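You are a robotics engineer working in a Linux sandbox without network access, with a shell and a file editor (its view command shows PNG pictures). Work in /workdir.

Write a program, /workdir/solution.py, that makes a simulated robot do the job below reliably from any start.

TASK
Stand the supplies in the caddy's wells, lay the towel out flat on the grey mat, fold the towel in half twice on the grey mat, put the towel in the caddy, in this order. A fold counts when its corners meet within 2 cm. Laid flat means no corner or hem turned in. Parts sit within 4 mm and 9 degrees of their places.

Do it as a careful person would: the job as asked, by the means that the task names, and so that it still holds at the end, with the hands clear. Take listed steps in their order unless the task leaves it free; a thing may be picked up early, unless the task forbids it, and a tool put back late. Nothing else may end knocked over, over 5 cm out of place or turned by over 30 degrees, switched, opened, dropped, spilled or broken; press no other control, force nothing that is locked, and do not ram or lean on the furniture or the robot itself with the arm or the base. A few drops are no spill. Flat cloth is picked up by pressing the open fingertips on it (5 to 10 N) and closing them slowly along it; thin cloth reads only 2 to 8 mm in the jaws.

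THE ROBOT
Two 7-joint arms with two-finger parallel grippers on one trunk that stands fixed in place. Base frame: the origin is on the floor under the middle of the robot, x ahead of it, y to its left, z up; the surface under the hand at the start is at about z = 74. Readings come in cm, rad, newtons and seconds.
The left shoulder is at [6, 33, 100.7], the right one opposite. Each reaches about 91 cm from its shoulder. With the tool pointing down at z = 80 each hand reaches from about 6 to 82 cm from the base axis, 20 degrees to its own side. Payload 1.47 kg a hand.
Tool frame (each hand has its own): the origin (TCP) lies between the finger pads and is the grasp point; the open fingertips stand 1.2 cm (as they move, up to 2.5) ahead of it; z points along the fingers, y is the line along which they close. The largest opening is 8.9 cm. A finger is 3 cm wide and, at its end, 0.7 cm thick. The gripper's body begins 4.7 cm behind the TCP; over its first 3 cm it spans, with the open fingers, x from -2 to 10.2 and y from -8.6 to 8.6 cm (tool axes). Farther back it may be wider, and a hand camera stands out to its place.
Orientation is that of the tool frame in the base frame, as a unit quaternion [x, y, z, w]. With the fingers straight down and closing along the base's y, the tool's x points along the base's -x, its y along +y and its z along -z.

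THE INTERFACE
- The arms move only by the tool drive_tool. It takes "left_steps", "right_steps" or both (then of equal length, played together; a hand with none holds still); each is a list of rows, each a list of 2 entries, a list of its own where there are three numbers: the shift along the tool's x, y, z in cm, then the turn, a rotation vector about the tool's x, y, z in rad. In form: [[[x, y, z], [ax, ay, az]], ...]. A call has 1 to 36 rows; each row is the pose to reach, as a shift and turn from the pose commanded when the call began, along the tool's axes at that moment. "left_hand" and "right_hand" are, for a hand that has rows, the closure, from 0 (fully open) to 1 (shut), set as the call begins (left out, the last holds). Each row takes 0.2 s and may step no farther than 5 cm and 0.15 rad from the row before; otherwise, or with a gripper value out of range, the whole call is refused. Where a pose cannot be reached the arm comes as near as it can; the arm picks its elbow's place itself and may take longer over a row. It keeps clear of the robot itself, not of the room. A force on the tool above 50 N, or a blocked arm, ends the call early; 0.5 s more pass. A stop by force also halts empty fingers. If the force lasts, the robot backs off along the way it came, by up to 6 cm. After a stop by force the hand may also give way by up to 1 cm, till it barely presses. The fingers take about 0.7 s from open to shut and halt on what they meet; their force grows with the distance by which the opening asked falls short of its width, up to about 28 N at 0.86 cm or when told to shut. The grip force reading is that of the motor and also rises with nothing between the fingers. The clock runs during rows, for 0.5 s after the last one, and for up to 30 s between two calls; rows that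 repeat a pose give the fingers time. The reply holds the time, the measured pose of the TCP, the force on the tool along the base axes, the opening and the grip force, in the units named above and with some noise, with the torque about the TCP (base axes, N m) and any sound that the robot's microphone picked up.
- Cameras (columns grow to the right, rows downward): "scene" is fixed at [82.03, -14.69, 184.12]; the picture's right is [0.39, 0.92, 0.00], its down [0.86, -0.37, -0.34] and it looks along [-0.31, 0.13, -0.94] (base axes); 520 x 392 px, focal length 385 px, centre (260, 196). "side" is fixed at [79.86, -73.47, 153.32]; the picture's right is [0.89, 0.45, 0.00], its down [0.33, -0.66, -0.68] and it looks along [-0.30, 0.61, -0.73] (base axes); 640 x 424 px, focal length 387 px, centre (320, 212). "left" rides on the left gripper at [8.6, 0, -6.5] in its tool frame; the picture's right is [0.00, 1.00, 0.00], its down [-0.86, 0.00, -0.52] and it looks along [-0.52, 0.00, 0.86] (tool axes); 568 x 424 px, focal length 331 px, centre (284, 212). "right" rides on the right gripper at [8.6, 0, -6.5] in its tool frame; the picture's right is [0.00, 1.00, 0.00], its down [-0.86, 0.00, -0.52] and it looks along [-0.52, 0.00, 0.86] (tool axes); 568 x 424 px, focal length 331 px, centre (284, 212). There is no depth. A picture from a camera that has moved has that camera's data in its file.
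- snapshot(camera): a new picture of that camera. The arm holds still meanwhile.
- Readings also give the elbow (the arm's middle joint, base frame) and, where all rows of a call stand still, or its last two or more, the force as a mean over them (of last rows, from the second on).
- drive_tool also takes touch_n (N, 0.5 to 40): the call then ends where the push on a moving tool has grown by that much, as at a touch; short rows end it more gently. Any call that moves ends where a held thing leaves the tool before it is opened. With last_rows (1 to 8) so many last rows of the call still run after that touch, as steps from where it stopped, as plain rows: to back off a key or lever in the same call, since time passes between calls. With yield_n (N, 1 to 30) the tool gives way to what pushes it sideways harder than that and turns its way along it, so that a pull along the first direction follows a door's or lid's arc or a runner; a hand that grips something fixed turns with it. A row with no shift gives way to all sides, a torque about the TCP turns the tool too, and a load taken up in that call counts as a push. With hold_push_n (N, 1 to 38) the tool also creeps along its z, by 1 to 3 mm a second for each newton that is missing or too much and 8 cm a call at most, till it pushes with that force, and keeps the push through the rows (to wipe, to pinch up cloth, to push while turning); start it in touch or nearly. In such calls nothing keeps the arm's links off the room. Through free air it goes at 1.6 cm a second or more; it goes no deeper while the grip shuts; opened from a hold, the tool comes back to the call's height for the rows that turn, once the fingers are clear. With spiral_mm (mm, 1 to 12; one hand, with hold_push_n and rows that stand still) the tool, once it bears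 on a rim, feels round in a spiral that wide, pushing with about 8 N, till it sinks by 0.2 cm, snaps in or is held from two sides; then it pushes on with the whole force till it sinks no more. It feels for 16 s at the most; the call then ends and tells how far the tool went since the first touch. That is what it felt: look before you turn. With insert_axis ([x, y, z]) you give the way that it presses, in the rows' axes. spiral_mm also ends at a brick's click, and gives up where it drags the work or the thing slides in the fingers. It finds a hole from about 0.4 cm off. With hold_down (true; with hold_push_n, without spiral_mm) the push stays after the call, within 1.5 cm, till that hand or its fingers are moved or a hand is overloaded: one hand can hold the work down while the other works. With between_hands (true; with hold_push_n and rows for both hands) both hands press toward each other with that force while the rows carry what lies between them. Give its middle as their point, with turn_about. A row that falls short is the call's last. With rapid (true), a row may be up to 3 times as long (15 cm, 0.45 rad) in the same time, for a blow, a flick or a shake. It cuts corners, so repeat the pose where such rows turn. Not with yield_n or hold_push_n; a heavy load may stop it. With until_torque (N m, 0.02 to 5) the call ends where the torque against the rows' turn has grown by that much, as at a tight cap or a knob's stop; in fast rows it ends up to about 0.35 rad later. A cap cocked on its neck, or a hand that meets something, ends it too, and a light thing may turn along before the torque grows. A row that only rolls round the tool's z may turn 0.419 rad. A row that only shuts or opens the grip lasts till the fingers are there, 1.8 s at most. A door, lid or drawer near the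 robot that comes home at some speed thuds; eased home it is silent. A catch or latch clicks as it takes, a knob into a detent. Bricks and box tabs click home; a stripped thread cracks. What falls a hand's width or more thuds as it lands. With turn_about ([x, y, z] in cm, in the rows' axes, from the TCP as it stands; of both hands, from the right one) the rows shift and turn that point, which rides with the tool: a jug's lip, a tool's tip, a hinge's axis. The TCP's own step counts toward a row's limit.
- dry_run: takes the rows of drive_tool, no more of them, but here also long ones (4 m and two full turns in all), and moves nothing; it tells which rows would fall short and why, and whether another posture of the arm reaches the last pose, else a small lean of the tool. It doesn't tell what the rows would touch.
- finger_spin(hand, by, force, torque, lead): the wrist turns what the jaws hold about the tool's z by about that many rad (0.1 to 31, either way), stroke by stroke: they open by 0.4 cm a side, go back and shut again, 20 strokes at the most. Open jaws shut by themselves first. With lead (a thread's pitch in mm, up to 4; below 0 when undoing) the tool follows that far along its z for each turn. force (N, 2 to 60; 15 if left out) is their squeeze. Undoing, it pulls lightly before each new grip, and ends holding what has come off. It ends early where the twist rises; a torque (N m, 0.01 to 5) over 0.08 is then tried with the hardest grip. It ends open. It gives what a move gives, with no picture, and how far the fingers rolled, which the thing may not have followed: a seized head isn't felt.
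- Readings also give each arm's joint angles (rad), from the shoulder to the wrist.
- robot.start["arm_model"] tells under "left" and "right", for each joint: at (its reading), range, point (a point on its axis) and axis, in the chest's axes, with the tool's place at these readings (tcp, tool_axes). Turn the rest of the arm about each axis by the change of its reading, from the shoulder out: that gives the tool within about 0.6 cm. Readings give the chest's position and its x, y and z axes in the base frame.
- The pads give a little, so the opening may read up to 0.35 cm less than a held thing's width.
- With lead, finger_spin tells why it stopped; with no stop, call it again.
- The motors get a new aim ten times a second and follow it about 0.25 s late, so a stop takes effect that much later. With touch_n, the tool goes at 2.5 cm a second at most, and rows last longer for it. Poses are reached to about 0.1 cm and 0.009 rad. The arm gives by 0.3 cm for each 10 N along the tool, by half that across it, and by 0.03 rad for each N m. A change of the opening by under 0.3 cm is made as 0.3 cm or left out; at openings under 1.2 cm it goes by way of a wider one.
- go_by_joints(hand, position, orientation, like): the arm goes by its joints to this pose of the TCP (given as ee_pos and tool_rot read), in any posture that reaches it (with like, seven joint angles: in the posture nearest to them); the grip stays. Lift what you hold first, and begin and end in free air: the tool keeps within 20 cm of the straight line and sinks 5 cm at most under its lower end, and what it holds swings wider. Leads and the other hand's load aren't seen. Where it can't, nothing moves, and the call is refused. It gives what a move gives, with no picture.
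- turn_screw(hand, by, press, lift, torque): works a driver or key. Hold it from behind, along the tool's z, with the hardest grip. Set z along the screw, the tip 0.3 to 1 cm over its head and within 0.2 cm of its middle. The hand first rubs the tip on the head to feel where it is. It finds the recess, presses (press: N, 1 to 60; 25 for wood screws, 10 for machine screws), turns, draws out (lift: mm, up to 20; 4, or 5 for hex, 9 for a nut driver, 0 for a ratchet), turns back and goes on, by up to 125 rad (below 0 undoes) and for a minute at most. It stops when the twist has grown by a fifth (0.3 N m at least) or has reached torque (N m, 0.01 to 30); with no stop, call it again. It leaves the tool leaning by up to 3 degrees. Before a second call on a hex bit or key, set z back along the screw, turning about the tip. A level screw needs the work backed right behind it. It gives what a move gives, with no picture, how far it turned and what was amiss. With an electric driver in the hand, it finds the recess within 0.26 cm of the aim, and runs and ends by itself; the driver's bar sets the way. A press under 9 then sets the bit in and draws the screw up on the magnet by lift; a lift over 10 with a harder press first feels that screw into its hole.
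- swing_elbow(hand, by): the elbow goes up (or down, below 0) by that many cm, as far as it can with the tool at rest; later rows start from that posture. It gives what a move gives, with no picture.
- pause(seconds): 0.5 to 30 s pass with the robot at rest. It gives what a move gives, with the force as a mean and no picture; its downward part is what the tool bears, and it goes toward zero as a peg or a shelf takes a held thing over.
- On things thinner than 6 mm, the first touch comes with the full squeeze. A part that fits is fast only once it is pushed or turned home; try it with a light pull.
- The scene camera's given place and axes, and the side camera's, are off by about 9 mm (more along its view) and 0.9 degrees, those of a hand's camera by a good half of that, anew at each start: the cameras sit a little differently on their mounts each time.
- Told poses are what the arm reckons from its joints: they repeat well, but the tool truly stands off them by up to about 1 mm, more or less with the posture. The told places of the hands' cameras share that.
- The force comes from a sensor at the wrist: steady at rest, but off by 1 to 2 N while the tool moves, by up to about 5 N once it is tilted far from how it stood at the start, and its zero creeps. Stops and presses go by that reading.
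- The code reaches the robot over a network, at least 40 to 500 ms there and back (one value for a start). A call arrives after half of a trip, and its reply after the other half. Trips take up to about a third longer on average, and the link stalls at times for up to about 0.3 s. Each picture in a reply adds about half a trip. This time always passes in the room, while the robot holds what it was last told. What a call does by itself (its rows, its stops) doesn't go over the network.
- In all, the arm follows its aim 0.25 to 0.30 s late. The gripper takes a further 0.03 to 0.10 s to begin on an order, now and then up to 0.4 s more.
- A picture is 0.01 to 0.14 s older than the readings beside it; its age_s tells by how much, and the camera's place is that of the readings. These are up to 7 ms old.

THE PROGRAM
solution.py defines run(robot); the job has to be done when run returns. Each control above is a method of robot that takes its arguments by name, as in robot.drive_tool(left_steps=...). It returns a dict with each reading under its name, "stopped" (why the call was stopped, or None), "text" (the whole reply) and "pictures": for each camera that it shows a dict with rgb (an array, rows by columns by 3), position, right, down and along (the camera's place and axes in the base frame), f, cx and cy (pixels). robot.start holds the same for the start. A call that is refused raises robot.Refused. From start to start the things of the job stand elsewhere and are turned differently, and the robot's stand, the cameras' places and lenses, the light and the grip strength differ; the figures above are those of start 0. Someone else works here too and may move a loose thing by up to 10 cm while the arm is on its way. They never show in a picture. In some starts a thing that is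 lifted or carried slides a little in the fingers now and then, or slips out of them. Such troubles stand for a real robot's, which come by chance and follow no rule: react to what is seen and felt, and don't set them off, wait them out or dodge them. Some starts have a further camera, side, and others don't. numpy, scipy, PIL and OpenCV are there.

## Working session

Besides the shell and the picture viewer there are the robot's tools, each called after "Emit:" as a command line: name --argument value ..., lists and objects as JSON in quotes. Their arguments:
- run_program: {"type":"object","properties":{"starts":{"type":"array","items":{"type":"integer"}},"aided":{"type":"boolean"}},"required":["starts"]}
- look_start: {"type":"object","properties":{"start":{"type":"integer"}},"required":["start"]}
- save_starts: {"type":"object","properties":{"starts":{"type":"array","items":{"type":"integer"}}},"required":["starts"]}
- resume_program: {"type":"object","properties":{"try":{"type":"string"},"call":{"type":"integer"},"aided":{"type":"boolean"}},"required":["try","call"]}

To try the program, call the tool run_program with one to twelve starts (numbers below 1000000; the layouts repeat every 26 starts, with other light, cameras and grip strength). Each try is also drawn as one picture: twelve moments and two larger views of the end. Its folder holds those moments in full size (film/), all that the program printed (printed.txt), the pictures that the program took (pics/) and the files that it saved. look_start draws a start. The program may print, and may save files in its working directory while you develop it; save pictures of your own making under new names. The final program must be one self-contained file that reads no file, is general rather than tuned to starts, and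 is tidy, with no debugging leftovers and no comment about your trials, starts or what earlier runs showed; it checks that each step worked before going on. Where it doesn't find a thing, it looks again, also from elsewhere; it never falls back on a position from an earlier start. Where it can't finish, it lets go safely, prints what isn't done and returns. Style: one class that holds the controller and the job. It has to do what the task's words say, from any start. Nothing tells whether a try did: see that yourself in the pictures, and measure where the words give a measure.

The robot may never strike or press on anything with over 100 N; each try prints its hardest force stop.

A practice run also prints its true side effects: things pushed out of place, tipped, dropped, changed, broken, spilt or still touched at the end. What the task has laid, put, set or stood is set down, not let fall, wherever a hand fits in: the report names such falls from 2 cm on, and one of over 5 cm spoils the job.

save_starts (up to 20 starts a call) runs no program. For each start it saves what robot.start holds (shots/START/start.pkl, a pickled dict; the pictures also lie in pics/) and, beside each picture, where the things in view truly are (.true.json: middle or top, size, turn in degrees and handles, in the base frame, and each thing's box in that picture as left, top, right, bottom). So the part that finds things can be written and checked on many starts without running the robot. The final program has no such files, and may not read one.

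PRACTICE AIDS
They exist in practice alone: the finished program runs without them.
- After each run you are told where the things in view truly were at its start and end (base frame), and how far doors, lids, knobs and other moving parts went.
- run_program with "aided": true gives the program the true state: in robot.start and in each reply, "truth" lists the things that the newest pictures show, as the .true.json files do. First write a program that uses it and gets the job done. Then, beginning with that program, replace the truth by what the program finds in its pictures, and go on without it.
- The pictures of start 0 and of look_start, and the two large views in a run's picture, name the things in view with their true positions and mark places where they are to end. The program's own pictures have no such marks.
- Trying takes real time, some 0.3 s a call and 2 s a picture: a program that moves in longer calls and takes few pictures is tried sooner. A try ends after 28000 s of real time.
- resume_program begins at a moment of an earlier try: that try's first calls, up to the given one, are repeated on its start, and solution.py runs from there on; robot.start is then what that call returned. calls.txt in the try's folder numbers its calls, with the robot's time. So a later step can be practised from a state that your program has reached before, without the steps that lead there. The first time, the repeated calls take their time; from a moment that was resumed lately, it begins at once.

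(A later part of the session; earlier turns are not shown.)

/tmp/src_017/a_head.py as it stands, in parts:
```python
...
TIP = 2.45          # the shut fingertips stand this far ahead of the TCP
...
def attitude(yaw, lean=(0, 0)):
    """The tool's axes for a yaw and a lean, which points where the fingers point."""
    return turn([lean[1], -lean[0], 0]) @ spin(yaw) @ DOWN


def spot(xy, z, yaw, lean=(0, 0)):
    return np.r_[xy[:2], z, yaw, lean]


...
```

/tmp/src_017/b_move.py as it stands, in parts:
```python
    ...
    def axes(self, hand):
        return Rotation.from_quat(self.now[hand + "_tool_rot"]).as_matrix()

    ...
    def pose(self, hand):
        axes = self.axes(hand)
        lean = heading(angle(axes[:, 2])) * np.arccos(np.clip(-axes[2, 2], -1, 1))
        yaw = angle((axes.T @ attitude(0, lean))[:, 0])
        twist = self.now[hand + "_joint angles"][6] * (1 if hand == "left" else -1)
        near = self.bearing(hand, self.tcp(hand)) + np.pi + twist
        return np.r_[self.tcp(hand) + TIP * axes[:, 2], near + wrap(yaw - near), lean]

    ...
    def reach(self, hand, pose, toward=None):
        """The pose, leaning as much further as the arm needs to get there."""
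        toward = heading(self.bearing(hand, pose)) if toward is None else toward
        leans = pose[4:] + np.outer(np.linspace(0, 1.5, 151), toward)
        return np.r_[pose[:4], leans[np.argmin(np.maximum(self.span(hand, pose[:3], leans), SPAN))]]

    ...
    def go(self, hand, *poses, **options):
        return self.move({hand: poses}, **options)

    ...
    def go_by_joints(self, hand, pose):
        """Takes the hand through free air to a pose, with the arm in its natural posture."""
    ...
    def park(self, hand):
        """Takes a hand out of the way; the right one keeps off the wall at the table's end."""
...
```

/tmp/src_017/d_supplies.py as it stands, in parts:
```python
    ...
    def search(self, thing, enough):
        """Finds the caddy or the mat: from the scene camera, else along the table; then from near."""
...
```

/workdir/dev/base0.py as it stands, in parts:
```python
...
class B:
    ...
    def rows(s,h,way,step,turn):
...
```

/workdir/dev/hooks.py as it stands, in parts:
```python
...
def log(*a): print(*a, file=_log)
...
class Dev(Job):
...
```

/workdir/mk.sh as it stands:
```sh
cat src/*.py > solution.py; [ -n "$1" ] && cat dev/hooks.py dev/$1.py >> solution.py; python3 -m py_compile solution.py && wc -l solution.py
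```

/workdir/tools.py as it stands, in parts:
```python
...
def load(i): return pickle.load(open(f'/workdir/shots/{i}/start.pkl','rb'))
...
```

```bash
cd /workdir && cat src/e_spread.py src/f_fold.py
```

```text
    # ---------------------------------------------------------------- handling cloth

    def find_mat(self):
        """Finds the mat, and plans the towel's place on it within the reach of both hands."""
        self.mat = self.search(MAT, 0.15)
        if self.mat is None:
            raise RuntimeError("the grey mat was not found")
        self.main = self.nearer(self.mat.place)
        self.other = "left" if self.main == "right" else "right"
        self.side = 1 if self.other == "left" else -1
        self.mat.axes = spin(wrap(angle(self.mat.turn[:, 0]), np.pi / 2))[:2, :2] * [1, self.side]
        self.bed = np.array([np.clip(self.farthest(76) - 15, -8.3, -2), np.clip((6 - self.farthest(82)) / 3, 0, 1.7)])

    def farthest(self, radius, y=19):
        """How far out along its side of the mat the farther hand gets within that radius."""
        x, y = (self.on_mat(0, y) - SHOULDER[self.other][:2]) @ self.mat.axes
        return np.sqrt(max(radius ** 2 - y ** 2, 0)) - x

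    def way(self, x, y):
        """A direction on the mat: x away from the robot, y toward the farther hand's side."""
        return self.mat.axes @ [x, y]

    def on_mat(self, x, y):
        return self.mat.place[:2] + self.way(x, y)

    def outline(self, pic, height=0.3, limit=22):
        """The towel's outline at that height, and which of its points are real edges.

        Blue that lies more than limit past the caddy's middle is not the towel's.
        """
        mask = (self.likeness(pic, "blue") > 0.5).astype(np.uint8)
        uv = np.argwhere(mask)
        mask[tuple(uv.T)] = (self.ground(pic, uv[:, ::-1], 0) - self.caddy.place[:2]) @ self.caddy.turn[:2, 1] < limit
        mask = cv2.morphologyEx(mask, cv2.MORPH_CLOSE, np.ones((5, 5), np.uint8))
        uv = max(cv2.findContours(mask, cv2.RETR_EXTERNAL, cv2.CHAIN_APPROX_NONE)[0],
                 key=cv2.contourArea, default=np.zeros((1, 1, 2), int))[:, 0]
        blind = cv2.dilate(pic.hidden.astype(np.uint8), np.ones((5, 5), np.uint8), borderValue=1)
        points = self.ground(pic, uv, height)
        return Record(points=points, real=blind[uv[:, 1], uv[:, 0]] == 0,
                      area=cv2.contourArea(points.astype(np.float32)))

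    def survey(self, first, size=50):
        """The towel's whole outline, looked for at that place first."""
        for xy in (first, self.on_mat(0, 0), self.in_caddy(28, -5), self.in_caddy(0, 0), self.on_mat(25, -20 * self.side)):
            for distance in (size, size + 7, size + 14):
                hand = self.main if norm(xy[:2] - self.mat.place[:2]) < 30 else self.nearer(xy)
                self.use(hand)
                seen = self.outline(self.look(hand, xy, distance, -self.bearing(hand, xy), 0.4))
                if seen.area < 40:
                    break
                if seen.real.all() or distance > size + 10:
                    return seen.points
                xy = (seen.points.min(0) + seen.points.max(0)) / 2
        raise RuntimeError("the towel was not found")

    def spot_corner(self, hand, corner, outward, radius=4.0, height=0.3):
        """The corner near that place that juts out that way, as the hand's camera sees it now."""
        seen = self.outline(self.picture(hand), height)
        near = seen.points[seen.real & (norm(seen.points - corner) < radius)]
        tip = near[np.argmax(near @ outward)] if len(near) else None
        return tip if tip is not None and norm(tip - corner) < radius - 0.3 else None

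    def pinch_pose(self, hand, middle, inward, opening, tilt):
        """The pose in which open fingertips touch down across a hem; it leans along the hem if it must."""
        yaw = self.easy(hand, middle, angle(inward) + np.pi / 2, np.pi)
        along = across(inward) * np.sign(across(inward) @ heading(self.bearing(hand, middle)))
        pose = self.reach(hand, spot(middle, 2, yaw, inward * tilt), along)
        if norm(pose[4:]) > 0.8:
            pose = self.reach(hand, spot(middle, 2, yaw, inward * tilt))
        dip = abs(attitude(yaw, pose[4:])[2])
        return spot(middle + along * min(1.05, 2.8 * dip[0]), 0.3 + 1.5 * dip[0] + (opening / 2 + 0.7) * dip[1],
                    yaw, pose[4:])

    @staticmethod
    def above(pose, height):
        """The pose drawn back along the fingers to that much higher."""
        fingers = attitude(0, pose[4:])[:, 2]
        return pose + np.r_[fingers / min(fingers[2], -0.7) * height * [1, 1, 0], 0, 0, 0] + UP * height

    def has_cloth(self, *hands):
        return all(0.14 < self.opening(hand) < 3.5 for hand in hands)

    def pinch(self, hand, pose, opening, push=7):
        """Presses the open fingertips on the cloth, shuts them and lifts them a little."""
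        self.go(hand, *[self.above(pose, height) for height in (2.5, 1, 0.5)], opening=opening, touch_n=8)
        self.hold([hand], 5, hold_push_n=push)
        self.hold([hand], 2, 0, hold_push_n=push)
        self.go(hand, self.above(pose, 2), step=2)
        return self.has_cloth(hand)

    def take_corner(self, hand, corner, inward, along=(0, 0), inset=1.0, opening=4.0, tilt=0.1, aside=1.6, radius=4.0):
        """Pinches a corner after a close look: across the tip, or across a hem that runs along."""
        outward, offset = -unit(inward + along), aside * np.array(along)
        self.parked.discard(hand)
        for more in (0, 0.6, 1.2):
            aim = self.pinch_pose(hand, corner + offset + inward * (inset + more), inward, opening + more, tilt)
            self.travel(hand, self.above(aim, 7), 0 if more else 9, opening=opening + more)
            corner = self.spot_corner(hand, corner, outward, radius)
            if corner is None:
                return False
            aim = self.pinch_pose(hand, corner + offset + inward * (inset + more), inward, opening + more, tilt)
            if self.pinch(hand, aim, opening + more):
                return True
        return False

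    def take_tip(self, hand, points, tip):
        """Pinches a tip of the outline; a hand that has to lean shuts across its lean."""
        inward = unit(points[norm(points - tip) < 6].mean(0) - tip)
        if norm(self.reach(hand, spot(tip, 2, 0))[4:]) < 0.05:
            return self.take_corner(hand, tip, inward, radius=7)
        hems = sorted((heading(angle(inward) + half) for half in (np.pi / 4, -np.pi / 4)),
                      key=lambda hem: abs(hem @ heading(self.bearing(hand, tip))))
        return self.take_corner(hand, tip, *hems, radius=7)

    def take_edge(self, ends, **style):
        """Pinches both ends of a hem, given the other hand's end first, with the towel beyond it."""
        along = unit(ends[1] - ends[0])
        inward = across(along) * self.side
        return (self.take_corner(self.other, ends[0], inward, along, **style)
                and self.take_corner(self.main, ends[1], inward, -along, **style))

    def carry(self, ways, step=3.5):
        """Moves hands that hold the towel; tells whether they still do."""
        return self.move(ways, step) and self.has_cloth(*ways)

    def carry_both(self, *pairs, step=3.5):
        return self.carry(dict(zip((self.other, self.main), zip(*pairs))), step)

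    def release(self, *hands, opening=3.0):
        self.hold(hands, 2, opening)
        self.move({hand: [self.above(self.pose(hand), 3), self.pose(hand) + UP * 10] for hand in hands}, step=3)

    def drop_towel(self):
        """Lets down on the mat whatever the hands hold of the towel."""
        for hand in (self.other, self.main):
            if hand not in self.parked and self.now[hand + "_grip_force"] > 5:
                pose = self.pose(hand)
                if self.has_cloth(hand) and pose[2] > 5:
                    goal = self.on_mat(-12, 12 if hand == self.other else -12)
                    self.go(hand, spot(goal, pose[2], pose[3]), spot(goal, 4, pose[3]), step=3.5)
                self.release(hand)

    def stretch(self, pair, most):
        """Draws the hands apart, with poses pair(width), until the cloth pulls; gives that width."""
        slack = None
        for width in np.arange(min(self.gap(), most - 2), most, 1.2):
            self.move(dict(zip((self.other, self.main), zip(pair(width)))), step=2, settle=1)
            line = unit(self.tcp("right") - self.tcp("left"))
            pull = np.subtract(self.now["left_ft_force"], self.now["right_ft_force"]) @ line / 2
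            slack = min(pull, 0.8) if slack is None else slack
            if pull > slack + 1.2:
                break
        return width

    def gap(self):
        return norm(self.pose("left")[:3] - self.pose("right")[:3])

    # ---------------------------------------------------------------- spreading the towel

    def find_diagonal(self, points):
        """Hangs the towel from a corner and lays it down long; takes it by its two ends."""
        main, middle = self.main, points.mean(0)
        handy = unit(self.mat.place[:2] - middle) * min(norm(self.mat.place[:2] - middle) / 50, 0.5)
        beyond = np.maximum(norm(points - SHOULDER[main][:2]) - 76, 0) + 20 * self.is_by_caddy(points)
        corner = points[np.argmax(norm(points - middle) - beyond
                                  + (points - middle) @ (handy + self.random.normal(0, 0.1, 2)))]
        self.use(main)
        if not self.take_tip(main, points, corner):
            return False
        first, along, pose = self.on_mat(-17, 13), self.way(0.707, -0.707), self.pose(main)
        yaw = self.easy(main, first, angle(along) + np.pi / 2, np.pi)
        way = [spot(pose, 12, pose[3]), spot((pose[:2] + self.on_mat(12, 0)) / 2, 36, pose[3]),
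               *[spot(first + along * run, height, yaw) for run, height in ((50, 54), (52, 53), (42, 46), (19, 22), (2, 4), (0, 2))]]
        if not self.carry({main: way}):
            return False
        self.release(main)
        points = self.survey(first + along * 24, 58)
        tip = points[np.argmax(norm(points - first))]
        end = points[np.argmax(norm(points - tip))]
        return (norm(tip - end) > 42 and self.take_tip(main, points, tip)
                and self.take_tip(self.other, points, end))

    def is_by_caddy(self, points):
        return (abs((points - self.caddy.place[:2]) @ self.caddy.turn[:2, :2]) < [14.5, 15]).all(1)

    def find_long_hem(self):
        """Lays the towel, held by its diagonal, as two triangles; the main hand takes the far tip."""
        main, first = self.main, self.on_mat(-17, 13)
        along, out = self.way(0.707, -0.707), self.way(0.707, 0.707)
        yaws, width = [self.pose(hand)[3] for hand in (self.other, main)], self.gap() - 2

        def pair(width, off=21, height=30):
            return [spot(first + out * off + along * run, height, yaw) for run, yaw in zip((0, width), yaws)]

        if not self.carry_both(pair(width, 2, 14), pair(width)):
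            return False
        width = self.stretch(pair, 50.1) - 1
        legs = (21, 26), (11, 13), (-1, 3), (-3, 1.5)
        if not self.has_cloth(*HANDS) or not self.carry_both(*[pair(width, *leg) for leg in legs], step=3):
            return False
        self.release(main)
        seen, held = self.outline(self.look(main, first + along * 25 + out * 12, 44, lean=0.4)), self.pose(self.other)[:2]
        tip = seen.points[np.argmax(seen.points @ (out + 0.6 * along) - 99 * ((seen.points - held) @ out < 10))]
        return 34 < norm(tip - held) < 44 and self.take_tip(main, seen.points, tip)

    def lay(self, toward, steep=False):
        """Hangs the towel from the long hem that the hands hold, and lays it across the mat."""
        hands, (x, y) = (self.other, self.main), self.bed + self.drift * toward
        far = self.farthest(86, y + 18.3) - x
        starts, width = [self.pose(hand) for hand in hands], self.gap() - 3
        square = angle(self.way(1, 0)) + np.pi / 2
        yaws = [pose[3] + wrap(square - pose[3], np.pi) * (not steep) for pose in starts]

        def pair(width, ahead=3 if toward else -12 - x, height=36):
            return [spot(self.on_mat(x + ahead, y + 18.3 - run), height, yaw) for run, yaw in zip((0, width), yaws)]

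        if toward or not steep:
            lift = [[spot(pose, 12, pose[3]) for pose in starts]]
        else:
            over = self.on_mat(-10, y - 8)
            high = np.sqrt(max((width + 1) ** 2 - norm(over - starts[0][:2]) ** 2, 100))
            lift = [[starts[0], spot(starts[1], 8, yaws[1])], [starts[0], spot(over, high + 2, yaws[1])],
                    [starts[0] + UP * 18, spot(over, high + 20, yaws[1])]]
        if not self.carry_both(*lift, pair(width)):
            return False
        width = self.stretch(pair, 40.6) - 0.7
        first = min(far, 23) if toward else -25.5 - x
        legs = (((first, 33), (first, 31), (first - 9, 24), (1, 12), (-9, 3), (-12.8, 1.2)) if toward else
                ((first, 34), (first, 32), (first + 10, 25), (min(far, first + 37), 4)))
        if not self.has_cloth(*hands) or not self.carry_both(*[pair(width, *leg) for leg in legs], step=3):
            return False
        if toward:
            self.hold(hands, 2, 3.5)
            back = np.r_[self.way(-5, 0), 0, 0, 0, 0]
            lows = [spot(pose, 0.9 + 1.5 * np.sin(norm(pose[4:])), pose[3], pose[4:]) for pose in map(self.pose, hands)]
            self.move({hand: [low, low + back, low + back + UP * 10] for hand, low in zip(hands, lows)}, step=2)
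        else:
            self.release(*hands)
        return True

    def measure(self, points):
        """An outline as four corners (near ones first, the other hand's first) and its faults."""
        local = (points - self.mat.place[:2]) @ self.mat.axes
        order = [np.argmax(local @ way) for way in ((-1, 1), (-1, -1), (1, -1), (1, 1))]
        corners, bows, fills = points[order], [], []
        contour = points.astype(np.float32)
        for k, corner in enumerate(corners):
            along = unit(corners[k - 3] - corner + 1e-6)
            marks = corner + np.linspace(0.1, 0.9, 17)[:, None] * (corners[k - 3] - corner)
            bows.append(max(abs(cv2.pointPolygonTest(contour, mark.tolist(), True)) for mark in marks))
            ring = points[abs(norm(points - corner) - 3) < 0.3] - corner
            fills.append(np.ptp(wrap(np.arctan2(ring[:, 1], ring[:, 0]) - angle(along))) if len(ring) else np.pi)
        return Record(corners=corners, sides=norm(np.roll(corners, -1, 0) - corners), bows=np.array(bows),
                      angles=np.degrees(fills), area=cv2.contourArea(contour), local=local[order])

    def is_flat(self, shape):
        return (shape.area > 1190 and (abs(shape.sides - [39.6, 31.3, 39.6, 31.3]) < 1.4).all()
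                and shape.bows.max() < 1.3 and shape.angles.max() < 112)

    def is_in_bed(self, shape):
        return ((abs(shape.local) < [25, 22.5]).all()
                and shape.local[3, 0] < max(self.farthest(84, shape.local[3, 1]), self.bed[0] + 16.5))

    def has_near_hem(self, shape):
        ends = shape.corners[:2]
        return (33 < shape.sides[0] < 43 and shape.bows[0] < 6 and shape.area > 750
                and shape.local[:2, 0].min() > -25.8 and not self.is_by_caddy(ends).any()
                and norm(ends[0] - SHOULDER[self.other][:2]) < 84)

    def spread(self, points):
        """Works on the towel until it lies flat in its place; gives its shape.

        The hem that trails in a lay comes out straight, so laying away and toward take turns.
        """
        lays = 0
        for _ in range(30):
            shape = self.measure(points)
            flat = self.is_flat(shape)
            if flat and self.is_in_bed(shape):
                return shape
            if flat and lays % 2 == 0:
                self.drift = np.clip(self.drift + 0.6 * (self.bed - shape.local.mean(0)), -2, 2)
            if self.has_near_hem(shape) and 0 < lays < 8:
                toward = flat or lays % 2 == 1
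                lays += 2 - (lays + toward + 1) % 2
                done = self.take_edge(shape.corners[:2], inset=0.9, opening=3.4) and self.lay(toward)
            else:
                lays = 1
                done = self.find_diagonal(points) and self.find_long_hem() and self.lay(False, True)
            if not done:
                self.drop_towel()
            points = self.survey(self.on_mat(*self.bed))
        raise RuntimeError("the towel does not lie flat on the mat")

    # ---------------------------------------------------------------- folding and stowing

    def swing(self, ends, height, low, outwards):
        """Leads held hems over in an arc to (corner, offset) each; looks at the corners on the way."""
        starts = {hand: self.pose(hand) for hand in ends}

        def arc(hand, legs):
            goal = np.add(*ends[hand])
            floor = low + 1.2 * norm(self.reach(hand, spot(goal, 2, 0))[4:])
            return [spot(starts[hand][:2] + (goal - starts[hand][:2]) * share, max(height * rise, floor), starts[hand][3])
                    for share, rise in legs]

        if not self.carry({hand: arc(hand, ((0.1, 0.55), (0.3, 0.95), (0.5, 1), (0.7, 0.9), (0.7, 0.9))) for hand in ends}, 2.5):
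            return False
        for hand, outward in zip(ends, outwards):
            corner = self.spot_corner(hand, ends[hand][0], outward, 3)
            ends[hand] = ends[hand][0] if corner is None else corner, ends[hand][1]
        if not self.carry({hand: arc(hand, ((0.9, 0.55), (1, 0), (1, 0))) for hand in ends}, 2.5):
            return False
        self.release(*ends)
        return True

    def fold_once(self, flat, short=1.8, shift=0.7):
        """Both hands lay the near hem on the far one.

        The top layer goes a little to the left, as the outer one takes the longer way in the next fold.
        """
        along = unit(flat.corners[2] - flat.corners[3])
        ahead = across(along) * self.side
        offset = -short * ahead - shift * self.side * along
        ends = {self.other: (flat.corners[3], offset + 1.6 * along), self.main: (flat.corners[2], offset - 1.6 * along)}
        return (self.take_edge(flat.corners[:2], inset=0.8, opening=3.0)
                and self.swing(ends, 7, 2, (unit(ahead - along), unit(ahead + along))))

    def far_side(self, shape):
        """A folded shape's far corners, right and left, and its directions to the left and ahead."""
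        near, far = shape.corners[:2][::-self.side], shape.corners[2:][::self.side]
        left = unit(near[1] - near[0] + far[1] - far[0])
        return *far, left, -across(left)

    def fold_again(self, strip, short=3.0, aside=6.0, height=10, low=2.5, **style):
        """One hand lays the strip's right end on its left end."""
        first, last, left, ahead = self.far_side(strip)
        self.use(self.main)
        return (self.take_corner(self.main, first, left, -ahead, aside=aside, **style)
                and self.swing({self.main: (last, -aside * ahead - short * left)}, height, low, [unit(ahead + left)]))
```

```bash
cd /workdir && cat dev/hooks.py dev/run_fold.py dev/off.py sh2.py
```

```text
import pickle, time, traceback
np.set_printoptions(precision=2, suppress=True, linewidth=220)
_log = open('log.txt', 'w', buffering=1)
def log(*a): print(*a, file=_log)
def _short(v):
    if isinstance(v, Record):
        if hasattr(v, 'rgb'): return 'pic'
        return '{' + ' '.join(f'{k}={_short(x)}' for k, x in vars(v).items() if k not in ('parts', 'hull')) + '}'
    if isinstance(v, np.ndarray):
        if v.shape == (3, 3): return f'(yaw{np.degrees(angle(v[:,0])):.0f} z{v[:,2]})'
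        return str(v) if v.size < 13 else f'array{v.shape}'
    if isinstance(v, (list, tuple)): return '[' + ','.join(_short(x) for x in v[:5]) + ']'
    if isinstance(v, float): return f'{v:.2f}'
    return str(v)[:40]
class Dev(Job):
    def __init__(s, robot):
        s.truth = {}; s.n = 0; s.t0 = time.time(); s.depth = 0; s.notes = []
        super().__init__(robot); s.note(robot.start)
        snap = robot.snapshot
        class R:
            Refused = robot.Refused; start = robot.start
            def __getattr__(_, k): return getattr(robot, k)
            def snapshot(_, camera):
                rep = snap(camera=camera); s.note(rep)
                tag = '/'.join([f.name for f in traceback.extract_stack() if f.name not in ('picture', 'look', 'snapshot', 'w', '<listcomp>', '<genexpr>')][-2:])
                pic = dict(rep['pictures'][camera]); pic['rgb'] = cv2.imencode('.png', pic['rgb'])[1]
                pickle.dump(dict(pic=pic, cam=camera, truth=s.truth, tag=tag, mounts=s.mounts, read={k: v for k, v in s.now.items() if k not in ('pictures', 'truth')}), open(f'snap{s.n:03d}_{camera}.pkl', 'wb'))
                log(' ' * s.depth, 'SNAP', s.n, camera, tag, f'wall={time.time()-s.t0:.0f}', s.tow() if s.mat is not None else ''); s.n += 1
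                return rep
        s.robot = R()
    def tow(s):
        t = s.truth.get('towel')
        return '' if not t else f"{(np.array(t['own_corners'])-np.r_[s.mat.place[:2],74]).ravel().round(1)} {t['lies_open']}"
    def note(s, rep):
        for t in rep.get('truth', []) or []: s.truth[t['name']] = t
    def drive(s, steps, opening=None, **kw):
        ok = super().drive(steps, opening, **kw); s.note(s.now)
        for h in steps: log(' ' * s.depth, f'drive {h[0]} n={len(steps[h])} t={s.now["t"]:.0f} o={_short(opening)}>{s.opening(h)}', s.pose(h), 'F', np.array(s.now[h + '_ft_force']), 'q', np.array(s.now[h + '_joint angles']).round(1), *kw, (s.now['stopped'] or '')[:110])
        if s.now['stopped'] and 'limit' in s.now['stopped']: s.notes.append('FORCE')
        return ok
    def move(s, ways, *a, **kw):
        ok = super().move(ways, *a, **kw)
        if not ok and not s.now['stopped']: log('SHORT', {h: w[-1] for h, w in ways.items()}, s.now['text'][-400:].replace('\n', '|')); s.notes.append('short')
        return ok
def trace(*names):
    for name in names:
        def wrapit(f, name):
            def w(s, *a, **kw):
                log(' ' * s.depth + '>' + name, *[_short(x) for x in a if not (isinstance(x, Record) and hasattr(x, 'parts'))]); s.depth += 1
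                try: r = f(s, *a, **kw)
                finally: s.depth -= 1
                t = s.truth.get(a[0]) if a and isinstance(a[0], str) else None
                log(' ' * s.depth + '<' + name, _short(r), *(['TRUE', t['centre'], t['yaw'], t['tilt']] if t else []))
                return r
            return w
        if hasattr(Dev, name): setattr(Dev, name, wrapit(getattr(Dev, name), name))
trace('find_diagonal','find_long_hem','lay','measure','spot_corner','pinch','take_corner','stretch','drop_towel','spread','fold_once','fold_again','stow','set_mount', 'search', 'locate', 'fit', 'examine', 'hunt', 'plan', 'pick', 'put', 'looks_seated', 'stand_supply', 'go_by_joints', 'let_go')

def quick(j):
    """calibrate, find caddy and mat"""
    j.prepare(); j.find_caddy(); j.find_mat(); log('BED',j.bed)
def side_snap(j):
    j.robot.snapshot(camera='side' if 'side' in j.robot.start['pictures'] else 'scene')
import os
def C4(j): return np.array(j.truth['towel']['own_corners'])-TABLE
def rel(j,order=None):
    C=C4(j); o=np.argsort(C[:,2]) if order is None else order; D=C[o]-np.r_[C[o[0],:2],0]
    return ' '.join(f'{x:.1f},{y:.1f},{z:.1f}' for x,y,z in D[1:])+f' R{norm(C[:,None,:2]-C[:,:2]).max():.1f}'
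def traced(j,out):
    def lay(toward,steep=False):
        ok=Dev.lay(j,toward,steep); out.append(('T' if toward else 'S' if steep else 'A')+('' if ok else '!')); return ok
    def measure(p):
        s=Dev.measure(j,p); out.append(f"{100*j.truth['towel']['lies_open']:.0f}"); return s
    def drop():
        out.append('drop'); Dev.drop_towel(j)
    j.lay,j.measure,j.drop_towel=lay,measure,drop
F2=[dict(short=2.2,aside=6,inset=1.2,opening=3.6,tilt=.28),dict(short=3.2,aside=6,inset=1.6,opening=4.6,tilt=.22),dict(short=2.6,aside=4.5,inset=1.4,opening=4,tilt=.25)]
ST=['edge','diag','tip']
def stow_try(j,stack,kind,order):
    first,last,left,ahead=j.far_side(stack); hand=j.nearer(last+[0,7]); j.use(hand)
    d=-unit(left+ahead)
    if kind=='edge':
        ok=j.take_corner(hand,last,-left,-ahead,inset=1.4,opening=5.5,tilt=.42,aside=5.5); body=-left; L=18
    elif kind=='tip':
        ok=j.take_corner(hand,last,d,inset=2.0,opening=6,tilt=.4); body=d; L=22
    else:
        yaw=j.easy(hand,last,angle(d),np.pi); p=j.reach(hand,spot(last+d*2.8,0.3,yaw))
        j.travel(hand,p+UP*7,opening=WIDE); c=j.spot_corner(hand,last,-d,4,1.0); c=last if c is None else c
        p=j.reach(hand,spot(c+d*2.8,0,yaw)); p[2]=1.5*abs(attitude(yaw,p[4:])[2,0])-.9
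        j.go(hand,p+UP*3,p+UP*.5,p,touch_n=5)
        for o in (None,7.5,6,4,0): j.hold([hand],3 if o is None else 2,o,hold_push_n=4)
        j.rise(hand,3,step=2); ok=j.has_cloth(hand); body=d; L=22
    got=j.opening(hand); A=j.pose(hand)
    j.go(hand,spot(A[:2]+body*3,7,A[3]),spot(A[:2]+body*(L-5),L,A[3]),spot(A[:2]+body*L,L+5,A[3]),step=2.5,settle=3); side_snap(j); j.picture(hand); hang=rel(j,order)
    j.go(hand,spot(A[:2]+body*(L+1),L+2,A[3]),spot(A[:2]+body*(L-7),L-4,A[3]),spot(A[:2]+body*3,5,A[3],body*.2),spot(A[:2],3,A[3],body*.3),step=2)
    j.release(hand,opening=got+2.5)
    pts=j.survey(stack.corners.mean(0),34)
    print(' ',kind,got,'hang',hang.split()[-1],'->',rel(j,order)); return Dev.measure(j,pts)
def run(robot):
    j=Dev(robot); quick(j); out=[]; traced(j,out); seed=int(abs(j.mat.place[1])*7+j.now['left_ee_pos'][0]*0)+int(robot.start['left_ee_pos'][0]*100)
    pts=j.survey(j.in_caddy(28,-5))
    for k in range(2):
        if j.now['t']>520: break
        flat=j.spread(pts); print(*out,f't={j.now["t"]:.0f}',flat.local.mean(0)-j.bed); out.clear()
        C=C4(j); idx=[np.argmin(norm(C[:,:2]-c)) for c in flat.corners]
        R,Lf=([1,2],[0,3]) if j.side>0 else ([0,3],[1,2])
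        order=[idx[Lf[1]],idx[Lf[0]],idx[R[0]],idx[R[1]]]
        if not j.fold_once(flat): print('f1 failed'); j.drop_towel(); pts=j.survey(j.on_mat(*j.bed)); continue
        pts=j.survey(j.on_mat(*j.bed+[8,0]),42); strip=Dev.measure(j,pts); C=C4(j)
        print(' f1',(C[order[1]]-C[order[0]]).round(1),(C[order[2]]-C[order[3]]).round(1),strip.sides.round(1))
        v=(seed+k)%3
        if not j.fold_again(strip,**F2[v]): print('f2 failed'); j.drop_towel(); pts=j.survey(j.on_mat(*j.bed)); continue
        pts=j.survey(strip.corners.mean(0)+[0,10],34); stack=Dev.measure(j,pts)
        print(' f2',v,rel(j,order),stack.sides.round(1))
        for n in range(3):
            if stack.area>420 or stack.area<270: break
            stack=stow_try(j,stack,ST[(seed//3+k+n)%3],order)
        pts=j.survey(j.on_mat(*j.bed))
    print(j.notes,f't={j.now["t"]:.0f}')
import sys; sys.path.insert(0,'/workdir')
from tools import *
import glob,time
np.set_printoptions(precision=2,suppress=True,linewidth=200)
exec(''.join(open(f).read() for f in sorted(glob.glob('/workdir/src/*.py'))))
def job(run,st):
    S=snaps(f'{run}_start{st}'); J=Job(Record(start=load(st%26))); J.mounts=S[-1]['mounts']
    for p in S:
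        h=p['cam']
        if h in HANDS: p['P']=J.hand_picture(h,p['pic'],np.array(p['read'][h+'_ee_pos'])-TABLE,Rotation.from_quat(p['read'][h+'_tool_rot']).as_matrix(),p['read'][h+'_opening'])
    T=S[-1]['truth']
    if 'caddy' in T:
        J.caddy=Record(place=np.r_[np.array(T['caddy']['top'][:2])+[0,3.4],0],turn=spin(np.radians(T['caddy']['yaw']-90)))
        J.mat=Record(place=np.r_[T['grey mat']['top'][:2],0],turn=np.eye(3))
    return J,S,T
def pix(P,X): return Job.pixels(P,np.asarray(X,float)-P.position)
def draw(P,X,im=None,col=(255,0,0),r=1):
    im=(P.rgb.clip(0,1.1)*230).astype(np.uint8).copy() if im is None else im
    X=np.atleast_2d(X); X=np.c_[X,np.zeros(len(X))] if X.shape[1]==2 else X
    for u in pix(P,X): cv2.circle(im,tuple(int(np.clip(v,-999,1999)) for v in u),r,col,-1 if r<3 else 1)
    return im
import sys
from tools import *
# usage: sh2.py RUN start:i,j,k start:i,j  [scale] [cols]
run=sys.argv[1]; ims=[]; lab=[]; rest=[a for a in sys.argv[2:] if ':' not in a]
for a in sys.argv[2:]:
    if ':' in a:
        st,idx=a.split(':'); S=snaps(f'{run}_start{st}')
        for t in idx.split(','):
            if t.lstrip('-').isdigit(): P=[(int(t)%len(S))]
            elif '..' in t: P=range(int(t.split('..')[0]),min(len(S),int(t.split('..')[1])+1))
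            else:
                P=[i for i,p in enumerate(S) if t.split('#')[0] in p['tag']]
                if '#' in t: P=P[int(t.split('#')[1]):][:1]
            for i in P:
                im=marked(S[i]); ims.append(im[:,20:588] if im.shape[1]==640 else im); lab.append(f'{st}/{i}')
sheet(ims,int(rest[1]) if len(rest)>1 else 4,'v/a.png',float(rest[0]) if rest else .6,lab)
```

```bash
cd /workdir && ls runs | tail -12 && grep -n "SHORT" runs/018_start4/log.txt runs/018_start12/log.txt runs/018_start20/log.txt runs/018_start25/log.txt 2>/dev/null | cut -c1-420 | head -30; cat tools.py | head -40
```

```text
017_start2
017_start25
017_start4
017_start7
018_start0
018_start13
018_start2
018_start20
018_start24
018_start4
018_start5
018_start7
runs/018_start4/log.txt:590:SHORT {'left': array([ 29.57, -33.18,  30.  ,   0.9 ,   0.  ,  -0.04])} .016]|right_ft_force: [-1.1, 0.0, 0.3]|right_ft_torque: [0.01, -0.14, 0.01]|right_opening: 8.88|right_grip_force: 0.1|right_joint angles: [1.986, 0.466, -2.295, 2.114, 0.482, 0.983, -0.346]|right_elbow: [5.49, -22.21, 128.41]|left joints allow a turn about the tool's z of: [0.0, 0.0]|chest position: [0.01, 0.0, 100.68]
runs/018_start4/log.txt:730:SHORT {'left': array([ 60.47, -25.91,   4.  ,   0.85,   0.  ,   0.  ]), 'right': array([ 60.46, -62.95,   4.  ,   2.25,   0.  ,   0.  ])} ght_opening: 0.27|right_grip_force: 24.7|right_joint angles: [1.511, 0.504, -2.704, 2.128, 0.211, 1.48, -0.37]|right_elbow: [8.79, -23.19, 128.71]|left joints allow a turn about the tool's z of: [0.873, 0.0]|right joints allow a turn about the tool's z o
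runs/018_start4/log.txt:734:SHORT {'left': array([ 36.97, -32.2 ,   4.  ,   0.84,   0.  ,   0.  ])} ce: [7.0, 15.1, -13.8]|right_ft_torque: [0.26, -0.34, -0.17]|right_opening: 0.32|right_grip_force: 25.0|right_joint angles: [1.517, 0.506, -2.7, 2.152, 0.225, 1.477, -0.37]|right_elbow: [8.79, -23.1, 128.6]|left joints allow a turn about the tool's z of: [1.745, -4.538]|chest position: [-0.0, 0.0, 100.68]|chest axes: [
runs/018_start4/log.txt:851:SHORT {'left': array([ 29.21, -30.1 ,   7.57,   1.41,   0.1 ,  -0.02])} .035]|right_ft_force: [-0.5, 1.0, 0.0]|right_ft_torque: [-0.16, -0.04, 0.01]|right_opening: 0.43|right_grip_force: 25.3|right_joint angles: [0.042, 0.878, -0.353, 1.304, 0.281, 1.11, 1.19]|right_elbow: [31.8, -33.7, 115.59]|left joints allow a turn about the tool's z of: [2.094, 0.0]|chest position: [0.01, 0.0, 100.68]
runs/018_start4/log.txt:853:SHORT {'left': array([ 28.83, -20.29,  22.  ,   1.71,   0.08,  -0.01])} 035]|right_ft_force: [-0.8, 0.9, 0.0]|right_ft_torque: [-0.14, -0.09, 0.01]|right_opening: 0.43|right_grip_force: 25.5|right_joint angles: [0.042, 0.878, -0.353, 1.304, 0.281, 1.11, 1.19]|right_elbow: [31.69, -33.69, 115.6]|left joints allow a turn about the tool's z of: [2.094, 0.0]|chest position: [0.01, 0.0, 100.68]
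runs/018_start4/log.txt:861:SHORT {'left': array([ 33.07, -29.47,   1.07,   1.41,   0.1 ,  -0.02])} 035]|right_ft_force: [-0.5, 0.7, 0.0]|right_ft_torque: [-0.12, -0.03, 0.01]|right_opening: 0.43|right_grip_force: 24.6|right_joint angles: [0.042, 0.878, -0.353, 1.304, 0.281, 1.11, 1.19]|right_elbow: [31.69, -33.69, 115.6]|left joints allow a turn about the tool's z of: [2.094, 0.0]|chest position: [0.01, 0.0, 100.68]
runs/018_start4/log.txt:865:SHORT {'left': array([ 32.92, -29.44,   2.57,   1.41,   0.1 ,  -0.02])} ]|right_ft_force: [-0.4, 0.4, 0.1]|right_ft_torque: [-0.08, -0.02, 0.01]|right_opening: 0.43|right_grip_force: 25.0|right_joint angles: [0.042, 0.878, -0.353, 1.304, 0.281, 1.11, 1.19]|right_elbow: [31.69, -33.69, 115.6]|left joints allow a turn about the tool's z of: [0.873, -1.047]|chest position: [0.01, 0.0, 100.68]
runs/018_start4/log.txt:868:SHORT {'left': array([ 33.02, -29.46,   7.6 ,   1.41,   0.1 ,  -0.02])} ]|right_ft_force: [-0.2, 0.6, 0.0]|right_ft_torque: [-0.11, -0.01, 0.01]|right_opening: 0.43|right_grip_force: 25.3|right_joint angles: [0.042, 0.878, -0.353, 1.304, 0.281, 1.11, 1.19]|right_elbow: [31.69, -33.69, 115.6]|left joints allow a turn about the tool's z of: [0.873, -1.047]|chest position: [0.01, 0.0, 100.68]
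runs/018_start4/log.txt:870:SHORT {'left': array([ 29.21, -20.7 ,  22.  ,   1.7 ,   0.08,  -0.02])} ]|right_ft_force: [-0.4, 0.5, 0.0]|right_ft_torque: [-0.09, -0.02, 0.01]|right_opening: 0.43|right_grip_force: 24.7|right_joint angles: [0.042, 0.878, -0.353, 1.304, 0.281, 1.11, 1.19]|right_elbow: [31.69, -33.69, 115.6]|left joints allow a turn about the tool's z of: [0.873, -1.047]|chest position: [0.01, 0.0, 100.68]
runs/018_start4/log.txt:878:SHORT {'left': array([ 33.5 , -29.87,   1.1 ,   1.41,   0.1 ,  -0.02])} 35]|right_ft_force: [-0.3, 0.4, -0.1]|right_ft_torque: [-0.08, 0.0, 0.0]|right_opening: 0.43|right_grip_force: 25.2|right_joint angles: [0.042, 0.878, -0.353, 1.304, 0.281, 1.11, 1.19]|right_elbow: [31.69, -33.69, 115.6]|left joints allow a turn about the tool's z of: [0.873, -1.047]|chest position: [0.01, 0.0, 100.68]
runs/018_start4/log.txt:884:SHORT {'left': array([ 33.45, -29.86,   7.63,   1.41,   0.1 ,  -0.02])} 0.035]|right_ft_force: [0.0, 0.8, -0.1]|right_ft_torque: [-0.16, 0.05, 0.03]|right_opening: 0.43|right_grip_force: 24.5|right_joint angles: [0.042, 0.878, -0.353, 1.304, 0.281, 1.11, 1.19]|right_elbow: [31.81, -33.71, 115.61]|left joints allow a turn about the tool's z of: [0.0, 0.0]|chest position: [0.01, 0.0, 100.68]
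runs/018_start4/log.txt:886:SHORT {'left': array([ 33.34, -29.88,  22.  ,   1.41,   0.1 ,  -0.02])}  0.035]|right_ft_force: [0.3, 0.9, -0.1]|right_ft_torque: [-0.16, 0.09, 0.02]|right_opening: 0.43|right_grip_force: 25.1|right_joint angles: [0.042, 0.878, -0.353, 1.304, 0.281, 1.11, 1.19]|right_elbow: [31.7, -33.71, 115.62]|left joints allow a turn about the tool's z of: [0.0, 0.0]|chest position: [0.01, 0.0, 100.68]
runs/018_start4/log.txt:928:SHORT {'right': array([ 65.36, -56.43,   1.07,   2.04,  -0.09,  -0.05])} es: [0.147, 0.998, -0.78, 1.293, 0.614, 1.166, 0.443]|right_elbow: [32.9, -32.81, 113.4]|right hand out of reach, approached as far as the arm can: row 3 (row 3: the arm would meet the other arm; short by 1.3 cm and 0.0 rad)|right joints allow a turn about the tool's z of: [0.0, 0.0]|chest position: [0.01, 0.0, 100.68
runs/018_start20/log.txt:270:SHORT {'left': array([ 22.94, -34.55,  10.93,   1.58,   0.01,  -0.02]), 'right': array([ 22.88, -71.98,  10.9 ,   1.58,  -0.  ,   0.  ])} orque: [-0.03, 0.0, 0.0]|right_opening: 3.48|right_grip_force: 0.0|right_joint angles: [-0.942, 0.257, -0.143, 2.361, 0.072, 0.531, 0.421]|right_elbow: [12.69, -43.48, 127.72]|left joints allow a turn about the tool's z of: [2.618, 0.0]|right joints all
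runs/018_start20/log.txt:273:SHORT {'left': array([ 27.97, -34.52,  30.  ,   1.58,   0.01,  -0.02])} 704, -0.001, 0.0]|right_ft_force: [-0.1, 0.2, 0.1]|right_ft_torque: [-0.03, -0.01, 0.0]|right_opening: 3.48|right_grip_force: 0.0|right_joint angles: [-0.942, 0.255, -0.143, 2.361, 0.07, 0.531, 0.421]|right_elbow: [12.69, -43.48, 127.72]|left joints allow a turn about the tool's z of: [2.618, 0.0]|chest position: [-0.
runs/018_start20/log.txt:396:SHORT {'left': array([ 20.94, -34.2 ,  10.91,   1.58,  -0.01,  -0.  ]), 'right': array([ 21.37, -70.01,  10.9 ,   1.58,   0.  ,   0.  ])} ]|right_opening: 3.51|right_grip_force: 0.1|right_joint angles: [-0.176, 0.293, -0.956, 2.48, 0.483, 0.543, 0.031]|right_elbow: [16.41, -39.21, 127.91]|left joints allow a turn about the tool's z of: [1.047, 0.0]|right joints allow a turn about the tool
runs/018_start20/log.txt:399:SHORT {'left': array([ 21.68, -34.18,  30.  ,   1.58,  -0.  ,  -0.  ])} |right_ft_force: [-0.1, 0.3, 0.0]|right_ft_torque: [-0.05, -0.04, 0.0]|right_opening: 3.51|right_grip_force: 0.0|right_joint angles: [-0.176, 0.293, -0.956, 2.48, 0.482, 0.543, 0.031]|right_elbow: [16.41, -39.21, 127.91]|left joints allow a turn about the tool's z of: [1.047, 0.0]|chest position: [-0.01, 0.01, 100.69]
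import pickle, json, glob, numpy as np, cv2
def load(i): return pickle.load(open(f'/workdir/shots/{i}/start.pkl','rb'))
def truth(i):
    d={}
    for f in sorted(glob.glob(f'/workdir/shots/{i}/pics/*.true.json')):
        for t in json.load(open(f))['things']: d[t['name']]=t
    return d
def sheet(ims,cols,name,scale=1,labels=None):
    h=max(i.shape[0] for i in ims); w=max(i.shape[1] for i in ims)
    rows=(len(ims)+cols-1)//cols
    out=np.zeros((rows*h,cols*w,3),np.uint8)
    for k,i in enumerate(ims):
        if i.ndim==2: i=np.dstack([i]*3)
        i=np.ascontiguousarray(i.astype(np.uint8))
        if labels is not None: cv2.putText(i,str(labels[k]),(4,18),0,0.6,(255,255,0),2)
        out[k//cols*h:k//cols*h+i.shape[0],k%cols*w:k%cols*w+i.shape[1]]=i
    if scale!=1: out=cv2.resize(out,None,fx=scale,fy=scale,interpolation=cv2.INTER_AREA if scale<1 else cv2.INTER_CUBIC)
    cv2.imwrite(name,out[...,::-1])
def proj(pic,X):
    d=np.asarray(X,float)-pic['position']; z=d@pic['along']
    return np.stack([pic['cx']+pic['f']*(d@pic['right'])/z,pic['cy']+pic['f']*(d@pic['down'])/z],-1)
def snaps(run):
    S=[pickle.load(open(f,'rb')) for f in sorted(glob.glob(f'/workdir/runs/{run}/snap*.pkl'))]
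    for p in S:
        if p['pic']['rgb'].ndim<3: p['pic']['rgb']=cv2.imdecode(p['pic']['rgb'],1)
    return S
def marked(p):
    im=p['pic']['rgb'].copy()
    t=p['truth'].get('towel') if p.get('truth') else None
    if t:
        for k,u in enumerate(proj(p['pic'],t['own_corners'])):
            u=tuple(int(np.clip(x,-999,999)) for x in u); cv2.circle(im,u,4,(255,0,0),1); cv2.putText(im,str(k),(u[0]+5,u[1]-5),0,.6,(255,255,0),2)
    cv2.putText(im,str(p.get('tag','')),(5,im.shape[0]-8),0,.7,(255,255,0),2)
    return im
```

```bash
cd /workdir && grep -h "SHORT" runs/018_start*/log.txt runs/017_start*/log.txt | grep -o "out of reach[^|]*" | sed 's/row [0-9]*/row/g; s/short by.*//' | sort | uniq -c; sed -n 250,275p runs/018_start20/log.txt | cut -c1-260; sed -n 583,592p runs/018_start4/log.txt | cut -c1-260; python3 - <<'E'
import pickle,numpy as np
s=pickle.load(open('/workdir/shots/4/start.pkl','rb'))
for h in ('left','right'):
    m=s['arm_model'][h]
    print(h, {k:v for k,v in m.items() if k!='joints'} if isinstance(m,dict) else m)
    for j in m['joints']: print(j)
E
```

```text
      1 out of reach, approached as far as the arm can: row (row: the arm would meet the other arm; 
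   drive l n=11 t=235 o=None>0.25 [ 43.61 -34.95  35.99   1.58   0.31  -0.54] F [ 1.3 -0.4 -0.9] q [-1.6 -0.8  2.1  1.   0.9  1.1 -0.8] 
   drive r n=11 t=235 o=None>0.29 [ 43.83 -67.74  35.96   1.58   0.     0.  ] F [-0.1  0.8 -0.3] q [-0.7  0.2 -0.   1.4  0.   1.6  0.8] 
  >stretch <function Job.lay.<locals>.pair at 0x7f0 40.60
    drive l n=2 t=236 o=None>0.25 [ 43.6  -34.85  35.96   1.57   0.3   -0.55] F [ 1.2 -0.4 -0.8] q [-1.6 -0.8  2.1  1.   0.9  1.  -0.8] 
    drive r n=2 t=236 o=None>0.29 [ 43.87 -67.64  35.97   1.57  -0.01   0.  ] F [ 0.   0.4 -0.5] q [-0.7  0.2 -0.   1.4  0.   1.6  0.8] 
    drive l n=2 t=237 o=None>0.25 [ 43.64 -34.8   36.12   1.58   0.31  -0.55] F [ 1.1 -0.8 -0.9] q [-1.5 -0.8  2.1  1.   0.9  1.  -0.8] 
    drive r n=2 t=237 o=None>0.29 [ 43.7  -68.82  36.04   1.58   0.     0.  ] F [-0.1  0.4 -0.3] q [-0.7  0.2 -0.   1.4  0.   1.6  0.8] 
    drive l n=2 t=238 o=None>0.25 [ 43.62 -34.83  35.91   1.58   0.31  -0.54] F [ 0.9 -0.8 -0.7] q [-1.6 -0.8  2.1  1.   0.9  1.  -0.8] 
    drive r n=2 t=238 o=None>0.29 [ 43.85 -69.94  36.04   1.57   0.     0.  ] F [-0.1  0.4 -0.4] q [-0.7  0.2 -0.1  1.3  0.   1.6  0.8] 
    drive l n=2 t=239 o=None>0.25 [ 43.58 -34.82  36.03   1.57   0.31  -0.56] F [ 1.2 -1.  -1. ] q [-1.6 -0.8  2.1  1.   0.9  1.  -0.8] 
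    drive r n=2 t=239 o=None>0.29 [ 43.74 -71.2   35.97   1.57  -0.01   0.  ] F [-0.2  0.9 -0.4] q [-0.7  0.3 -0.1  1.3  0.   1.6  0.8] 
    drive l n=2 t=240 o=None>0.25 [ 43.48 -34.98  35.97   1.57   0.3   -0.56] F [ 1.1 -3.4 -0.9] q [-1.6 -0.8  2.1  1.   0.9  1.  -0.8] 
    drive r n=2 t=240 o=None>0.29 [ 43.9  -72.37  35.98   1.58   0.01  -0.  ] F [-0.2  3.5 -0.5] q [-0.8  0.3 -0.1  1.2  0.   1.6  0.7] 
  <stretch 37.59
   drive l n=23 t=246 o=None>0.25 [ 28.01 -34.6    1.32   1.58   0.02  -0.03] F [ 0.8 -2.9  0.6] q [-1.7 -1.1  2.9  0.9  0.3  1.1 -0.4] 
   drive r n=23 t=246 o=None>0.29 [ 27.84 -71.86   1.23   1.58  -0.    -0.  ] F [ 0.2  3.1 -0.2] q [-0.9  0.3 -0.1  2.3  0.1  0.5  0.5] 
   drive l n=2 t=248 o=3.50>3.51 [ 27.94 -34.52   1.15   1.58   0.01  -0.02] F [-0.1  0.4 -0.3] q [-1.7 -1.1  2.9  0.9  0.3  1.1 -0.4] 
   drive r n=2 t=248 o=3.50>3.48 [ 27.88 -71.95   1.26   1.58  -0.     0.  ] F [ 0.   0.2 -0.1] q [-0.9  0.3 -0.1  2.3  0.1  0.6  0.5] 
   drive l n=10 t=249 o=None>3.51 [ 27.97 -34.52   0.93   1.58   0.01  -0.02] F [-0.2  0.5 -0.4] q [-1.7 -1.1  2.9  0.9  0.3  1.1 -0.4] 
   drive r n=10 t=249 o=None>3.48 [ 26.26 -71.94   0.92   1.58  -0.     0.  ] F [-0.1  0.1  0.2] q [-0.9  0.3 -0.1  2.4  0.1  0.5  0.4] 
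SHORT {'left': array([ 22.94, -34.55,  10.93,   1.58,   0.01,  -0.02]), 'right': array([ 22.88, -71.98,  10.9 ,   1.58,  -0.  ,   0.  ])} orque: [-0.03, 0.0, 0.0]|right_opening: 3.48|right_grip_force: 0.0|right_joint angles: [-0.942, 0.257, -0.143, 2.361, 0.07
 <lay True
  drive l n=7 t=251 o=None>3.51 [ 27.93 -34.51   2.92   1.58   0.01  -0.03] F [ 0.   0.2 -0.5] q [-1.8 -1.1  3.   0.9  0.2  1.1 -0.4] 
SHORT {'left': array([ 27.97, -34.52,  30.  ,   1.58,   0.01,  -0.02])} 704, -0.001, 0.0]|right_ft_force: [-0.1, 0.2, 0.1]|right_ft_torque: [-0.03, -0.01, 0.0]|right_opening: 3.48|right_grip_force: 0.0|right_joint angles: [-0.942, 0.255, -0.143, 2.361, 0.07, 0
 >go_by_joints left [25.   57.   36.    4.04  0.    0.  ]
 <go_by_joints True
   SNAP 57 right spread/find_long_hem wall=1674 [  8.9 -20.4   1.3   6.    8.7   0.6 -19.5  17.6   3.2   6.5  16.6   0.7] 0.55
 <find_long_hem False
 >drop_towel
   drive l n=2 t=515 o=3.00>3.05 [ 29.63 -33.21   1.62   0.9   -0.01   0.  ] F [ 0.1  0.  -0.2] q [-1.6 -1.2  2.5  0.9  0.6  1.2 -1.2] 
   drive l n=5 t=517 o=None>3.05 [ 29.57 -33.18  11.55   0.9    0.    -0.04] F [ 0.4  0.2 -0.4] q [-1.6 -1.   2.4  0.9  0.6  1.4 -1.2] 
 <drop_towel None
  drive l n=5 t=518 o=None>3.05 [ 29.49 -33.19  22.04   0.9    0.04  -0.13] F [ 0.4 -0.3  0. ] q [-1.6 -0.9  2.4  0.9  0.6  1.4 -1.2] 
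SHORT {'left': array([ 29.57, -33.18,  30.  ,   0.9 ,   0.  ,  -0.04])} .016]|right_ft_force: [-1.1, 0.0, 0.3]|right_ft_torque: [0.01, -0.14, 0.01]|right_opening: 8.88|right_grip_force: 0.1|right_joint angles: [1.986, 0.466, -2.295, 2.114, 0.482, 0.983, -0.346
 >go_by_joints left [25.   57.   36.    4.04  0.    0.  ]
 <go_by_joints True
left {'at': [-0.61034, -0.26686, -0.02217, 2.05425, -0.00646, 1.35403, 2.51101], 'range': [[-3.05433, 3.05433], [-2.02458, 2.05949], [-3.05433, 3.05433], [-0.05236, 3.15905], [-3.05433, 3.05433], [-1.65806, 3.10669], [-3.05433, 3.05433]], 'point': [[6.0, 33.0, 0.0], [6.0, 33.0, 0.0], [-0.33, 28.57, 28.26], [3.75, 31.57, 29.65], [32.09, 52.31, 29.85], [32.09, 52.31, 29.85], [38.23, 56.79, 20.15]], 'axis': [[0.0, 0.0, -1.0], [-0.5731, 0.8195, 0.0], [0.2161, 0.1511, -0.9646], [-0.5905, 0.807, -0.0059], [-0.7889, -0.5757, 0.215], [-0.5894, 0.8078, 0.0005], [0.0002, -0.0004, 1.0]], 'slides': [False, False, False, False, False, False, False], 'tcp': [38.22, 56.8, 5.17], 'tool_axes': [[-1.0, 0.0002, 0.0002], [0.0002, 1.0, 0.0004], [-0.0002, 0.0004, -1.0]]}Traceback (most recent call last):
  File "<stdin>", line 6, in <module>
KeyError: 'joints'
```

```bash
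cd /workdir && cat > dev/run_reach.py <<'E'
import re
def dry(j,hand,poses):
    tcp,back=j.tcp(hand),j.axes(hand).T; rows=[]
    for p in poses:
        p=j.reach(hand,p); ax=attitude(p[3],p[4:])
        rows.append([(back@(p[:3]-TIP*ax[:,2]-tcp)).tolist(),Rotation.from_matrix(back@ax).as_rotvec().tolist()])
    r=j.robot.dry_run(**{hand+'_steps':rows}); log(r['text']); return r['text']
def table(j):
    for y in (-15,-25,-35,-40):
        o=[]
        for z in (1,15,36):
            xs=np.arange(36,15,-1.5)
            t=dry(j,'left',[spot(np.array([40,y]),z,1.57)]+[spot(np.array([x,y]),z,1.57) for x in xs])
            m=re.search(r'row (\d+): ([^;]*);',t)
            o.append('all' if not m else f'{([40]+list(xs))[int(m.group(1))-1]} {m.group(2)[-22:]}')
        print(y,o)
def run(robot):
    j=Dev(robot); j.park('right'); j.park('left')
    p=j.reach('left',spot(np.array([40,-25]),25,1.57))
    j.go('left',p); print(np.round(j.now['left_joint angles'],1)); table(j)
    j.parked.discard('left'); j.park('left')
    print(j.go_by_joints('left',p),np.round(j.now['left_joint angles'],1)); table(j)
    for y,z in ((-25,12),(-35,12),(-35,30)):
        j.go('left',spot(np.array([40,y]),z,1.57)); ok=j.go('left',spot(np.array([20,y]),z,1.57),step=2.5); print(ok,j.pose('left'),np.round(j.now['left_joint angles'],1),j.now['left_elbow'],re.findall(r'\(row[^)]*\)',j.now['text']))
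    print(j.now['t'])
E
sh mk.sh run_reach
```

```text
1178 solution.py
```

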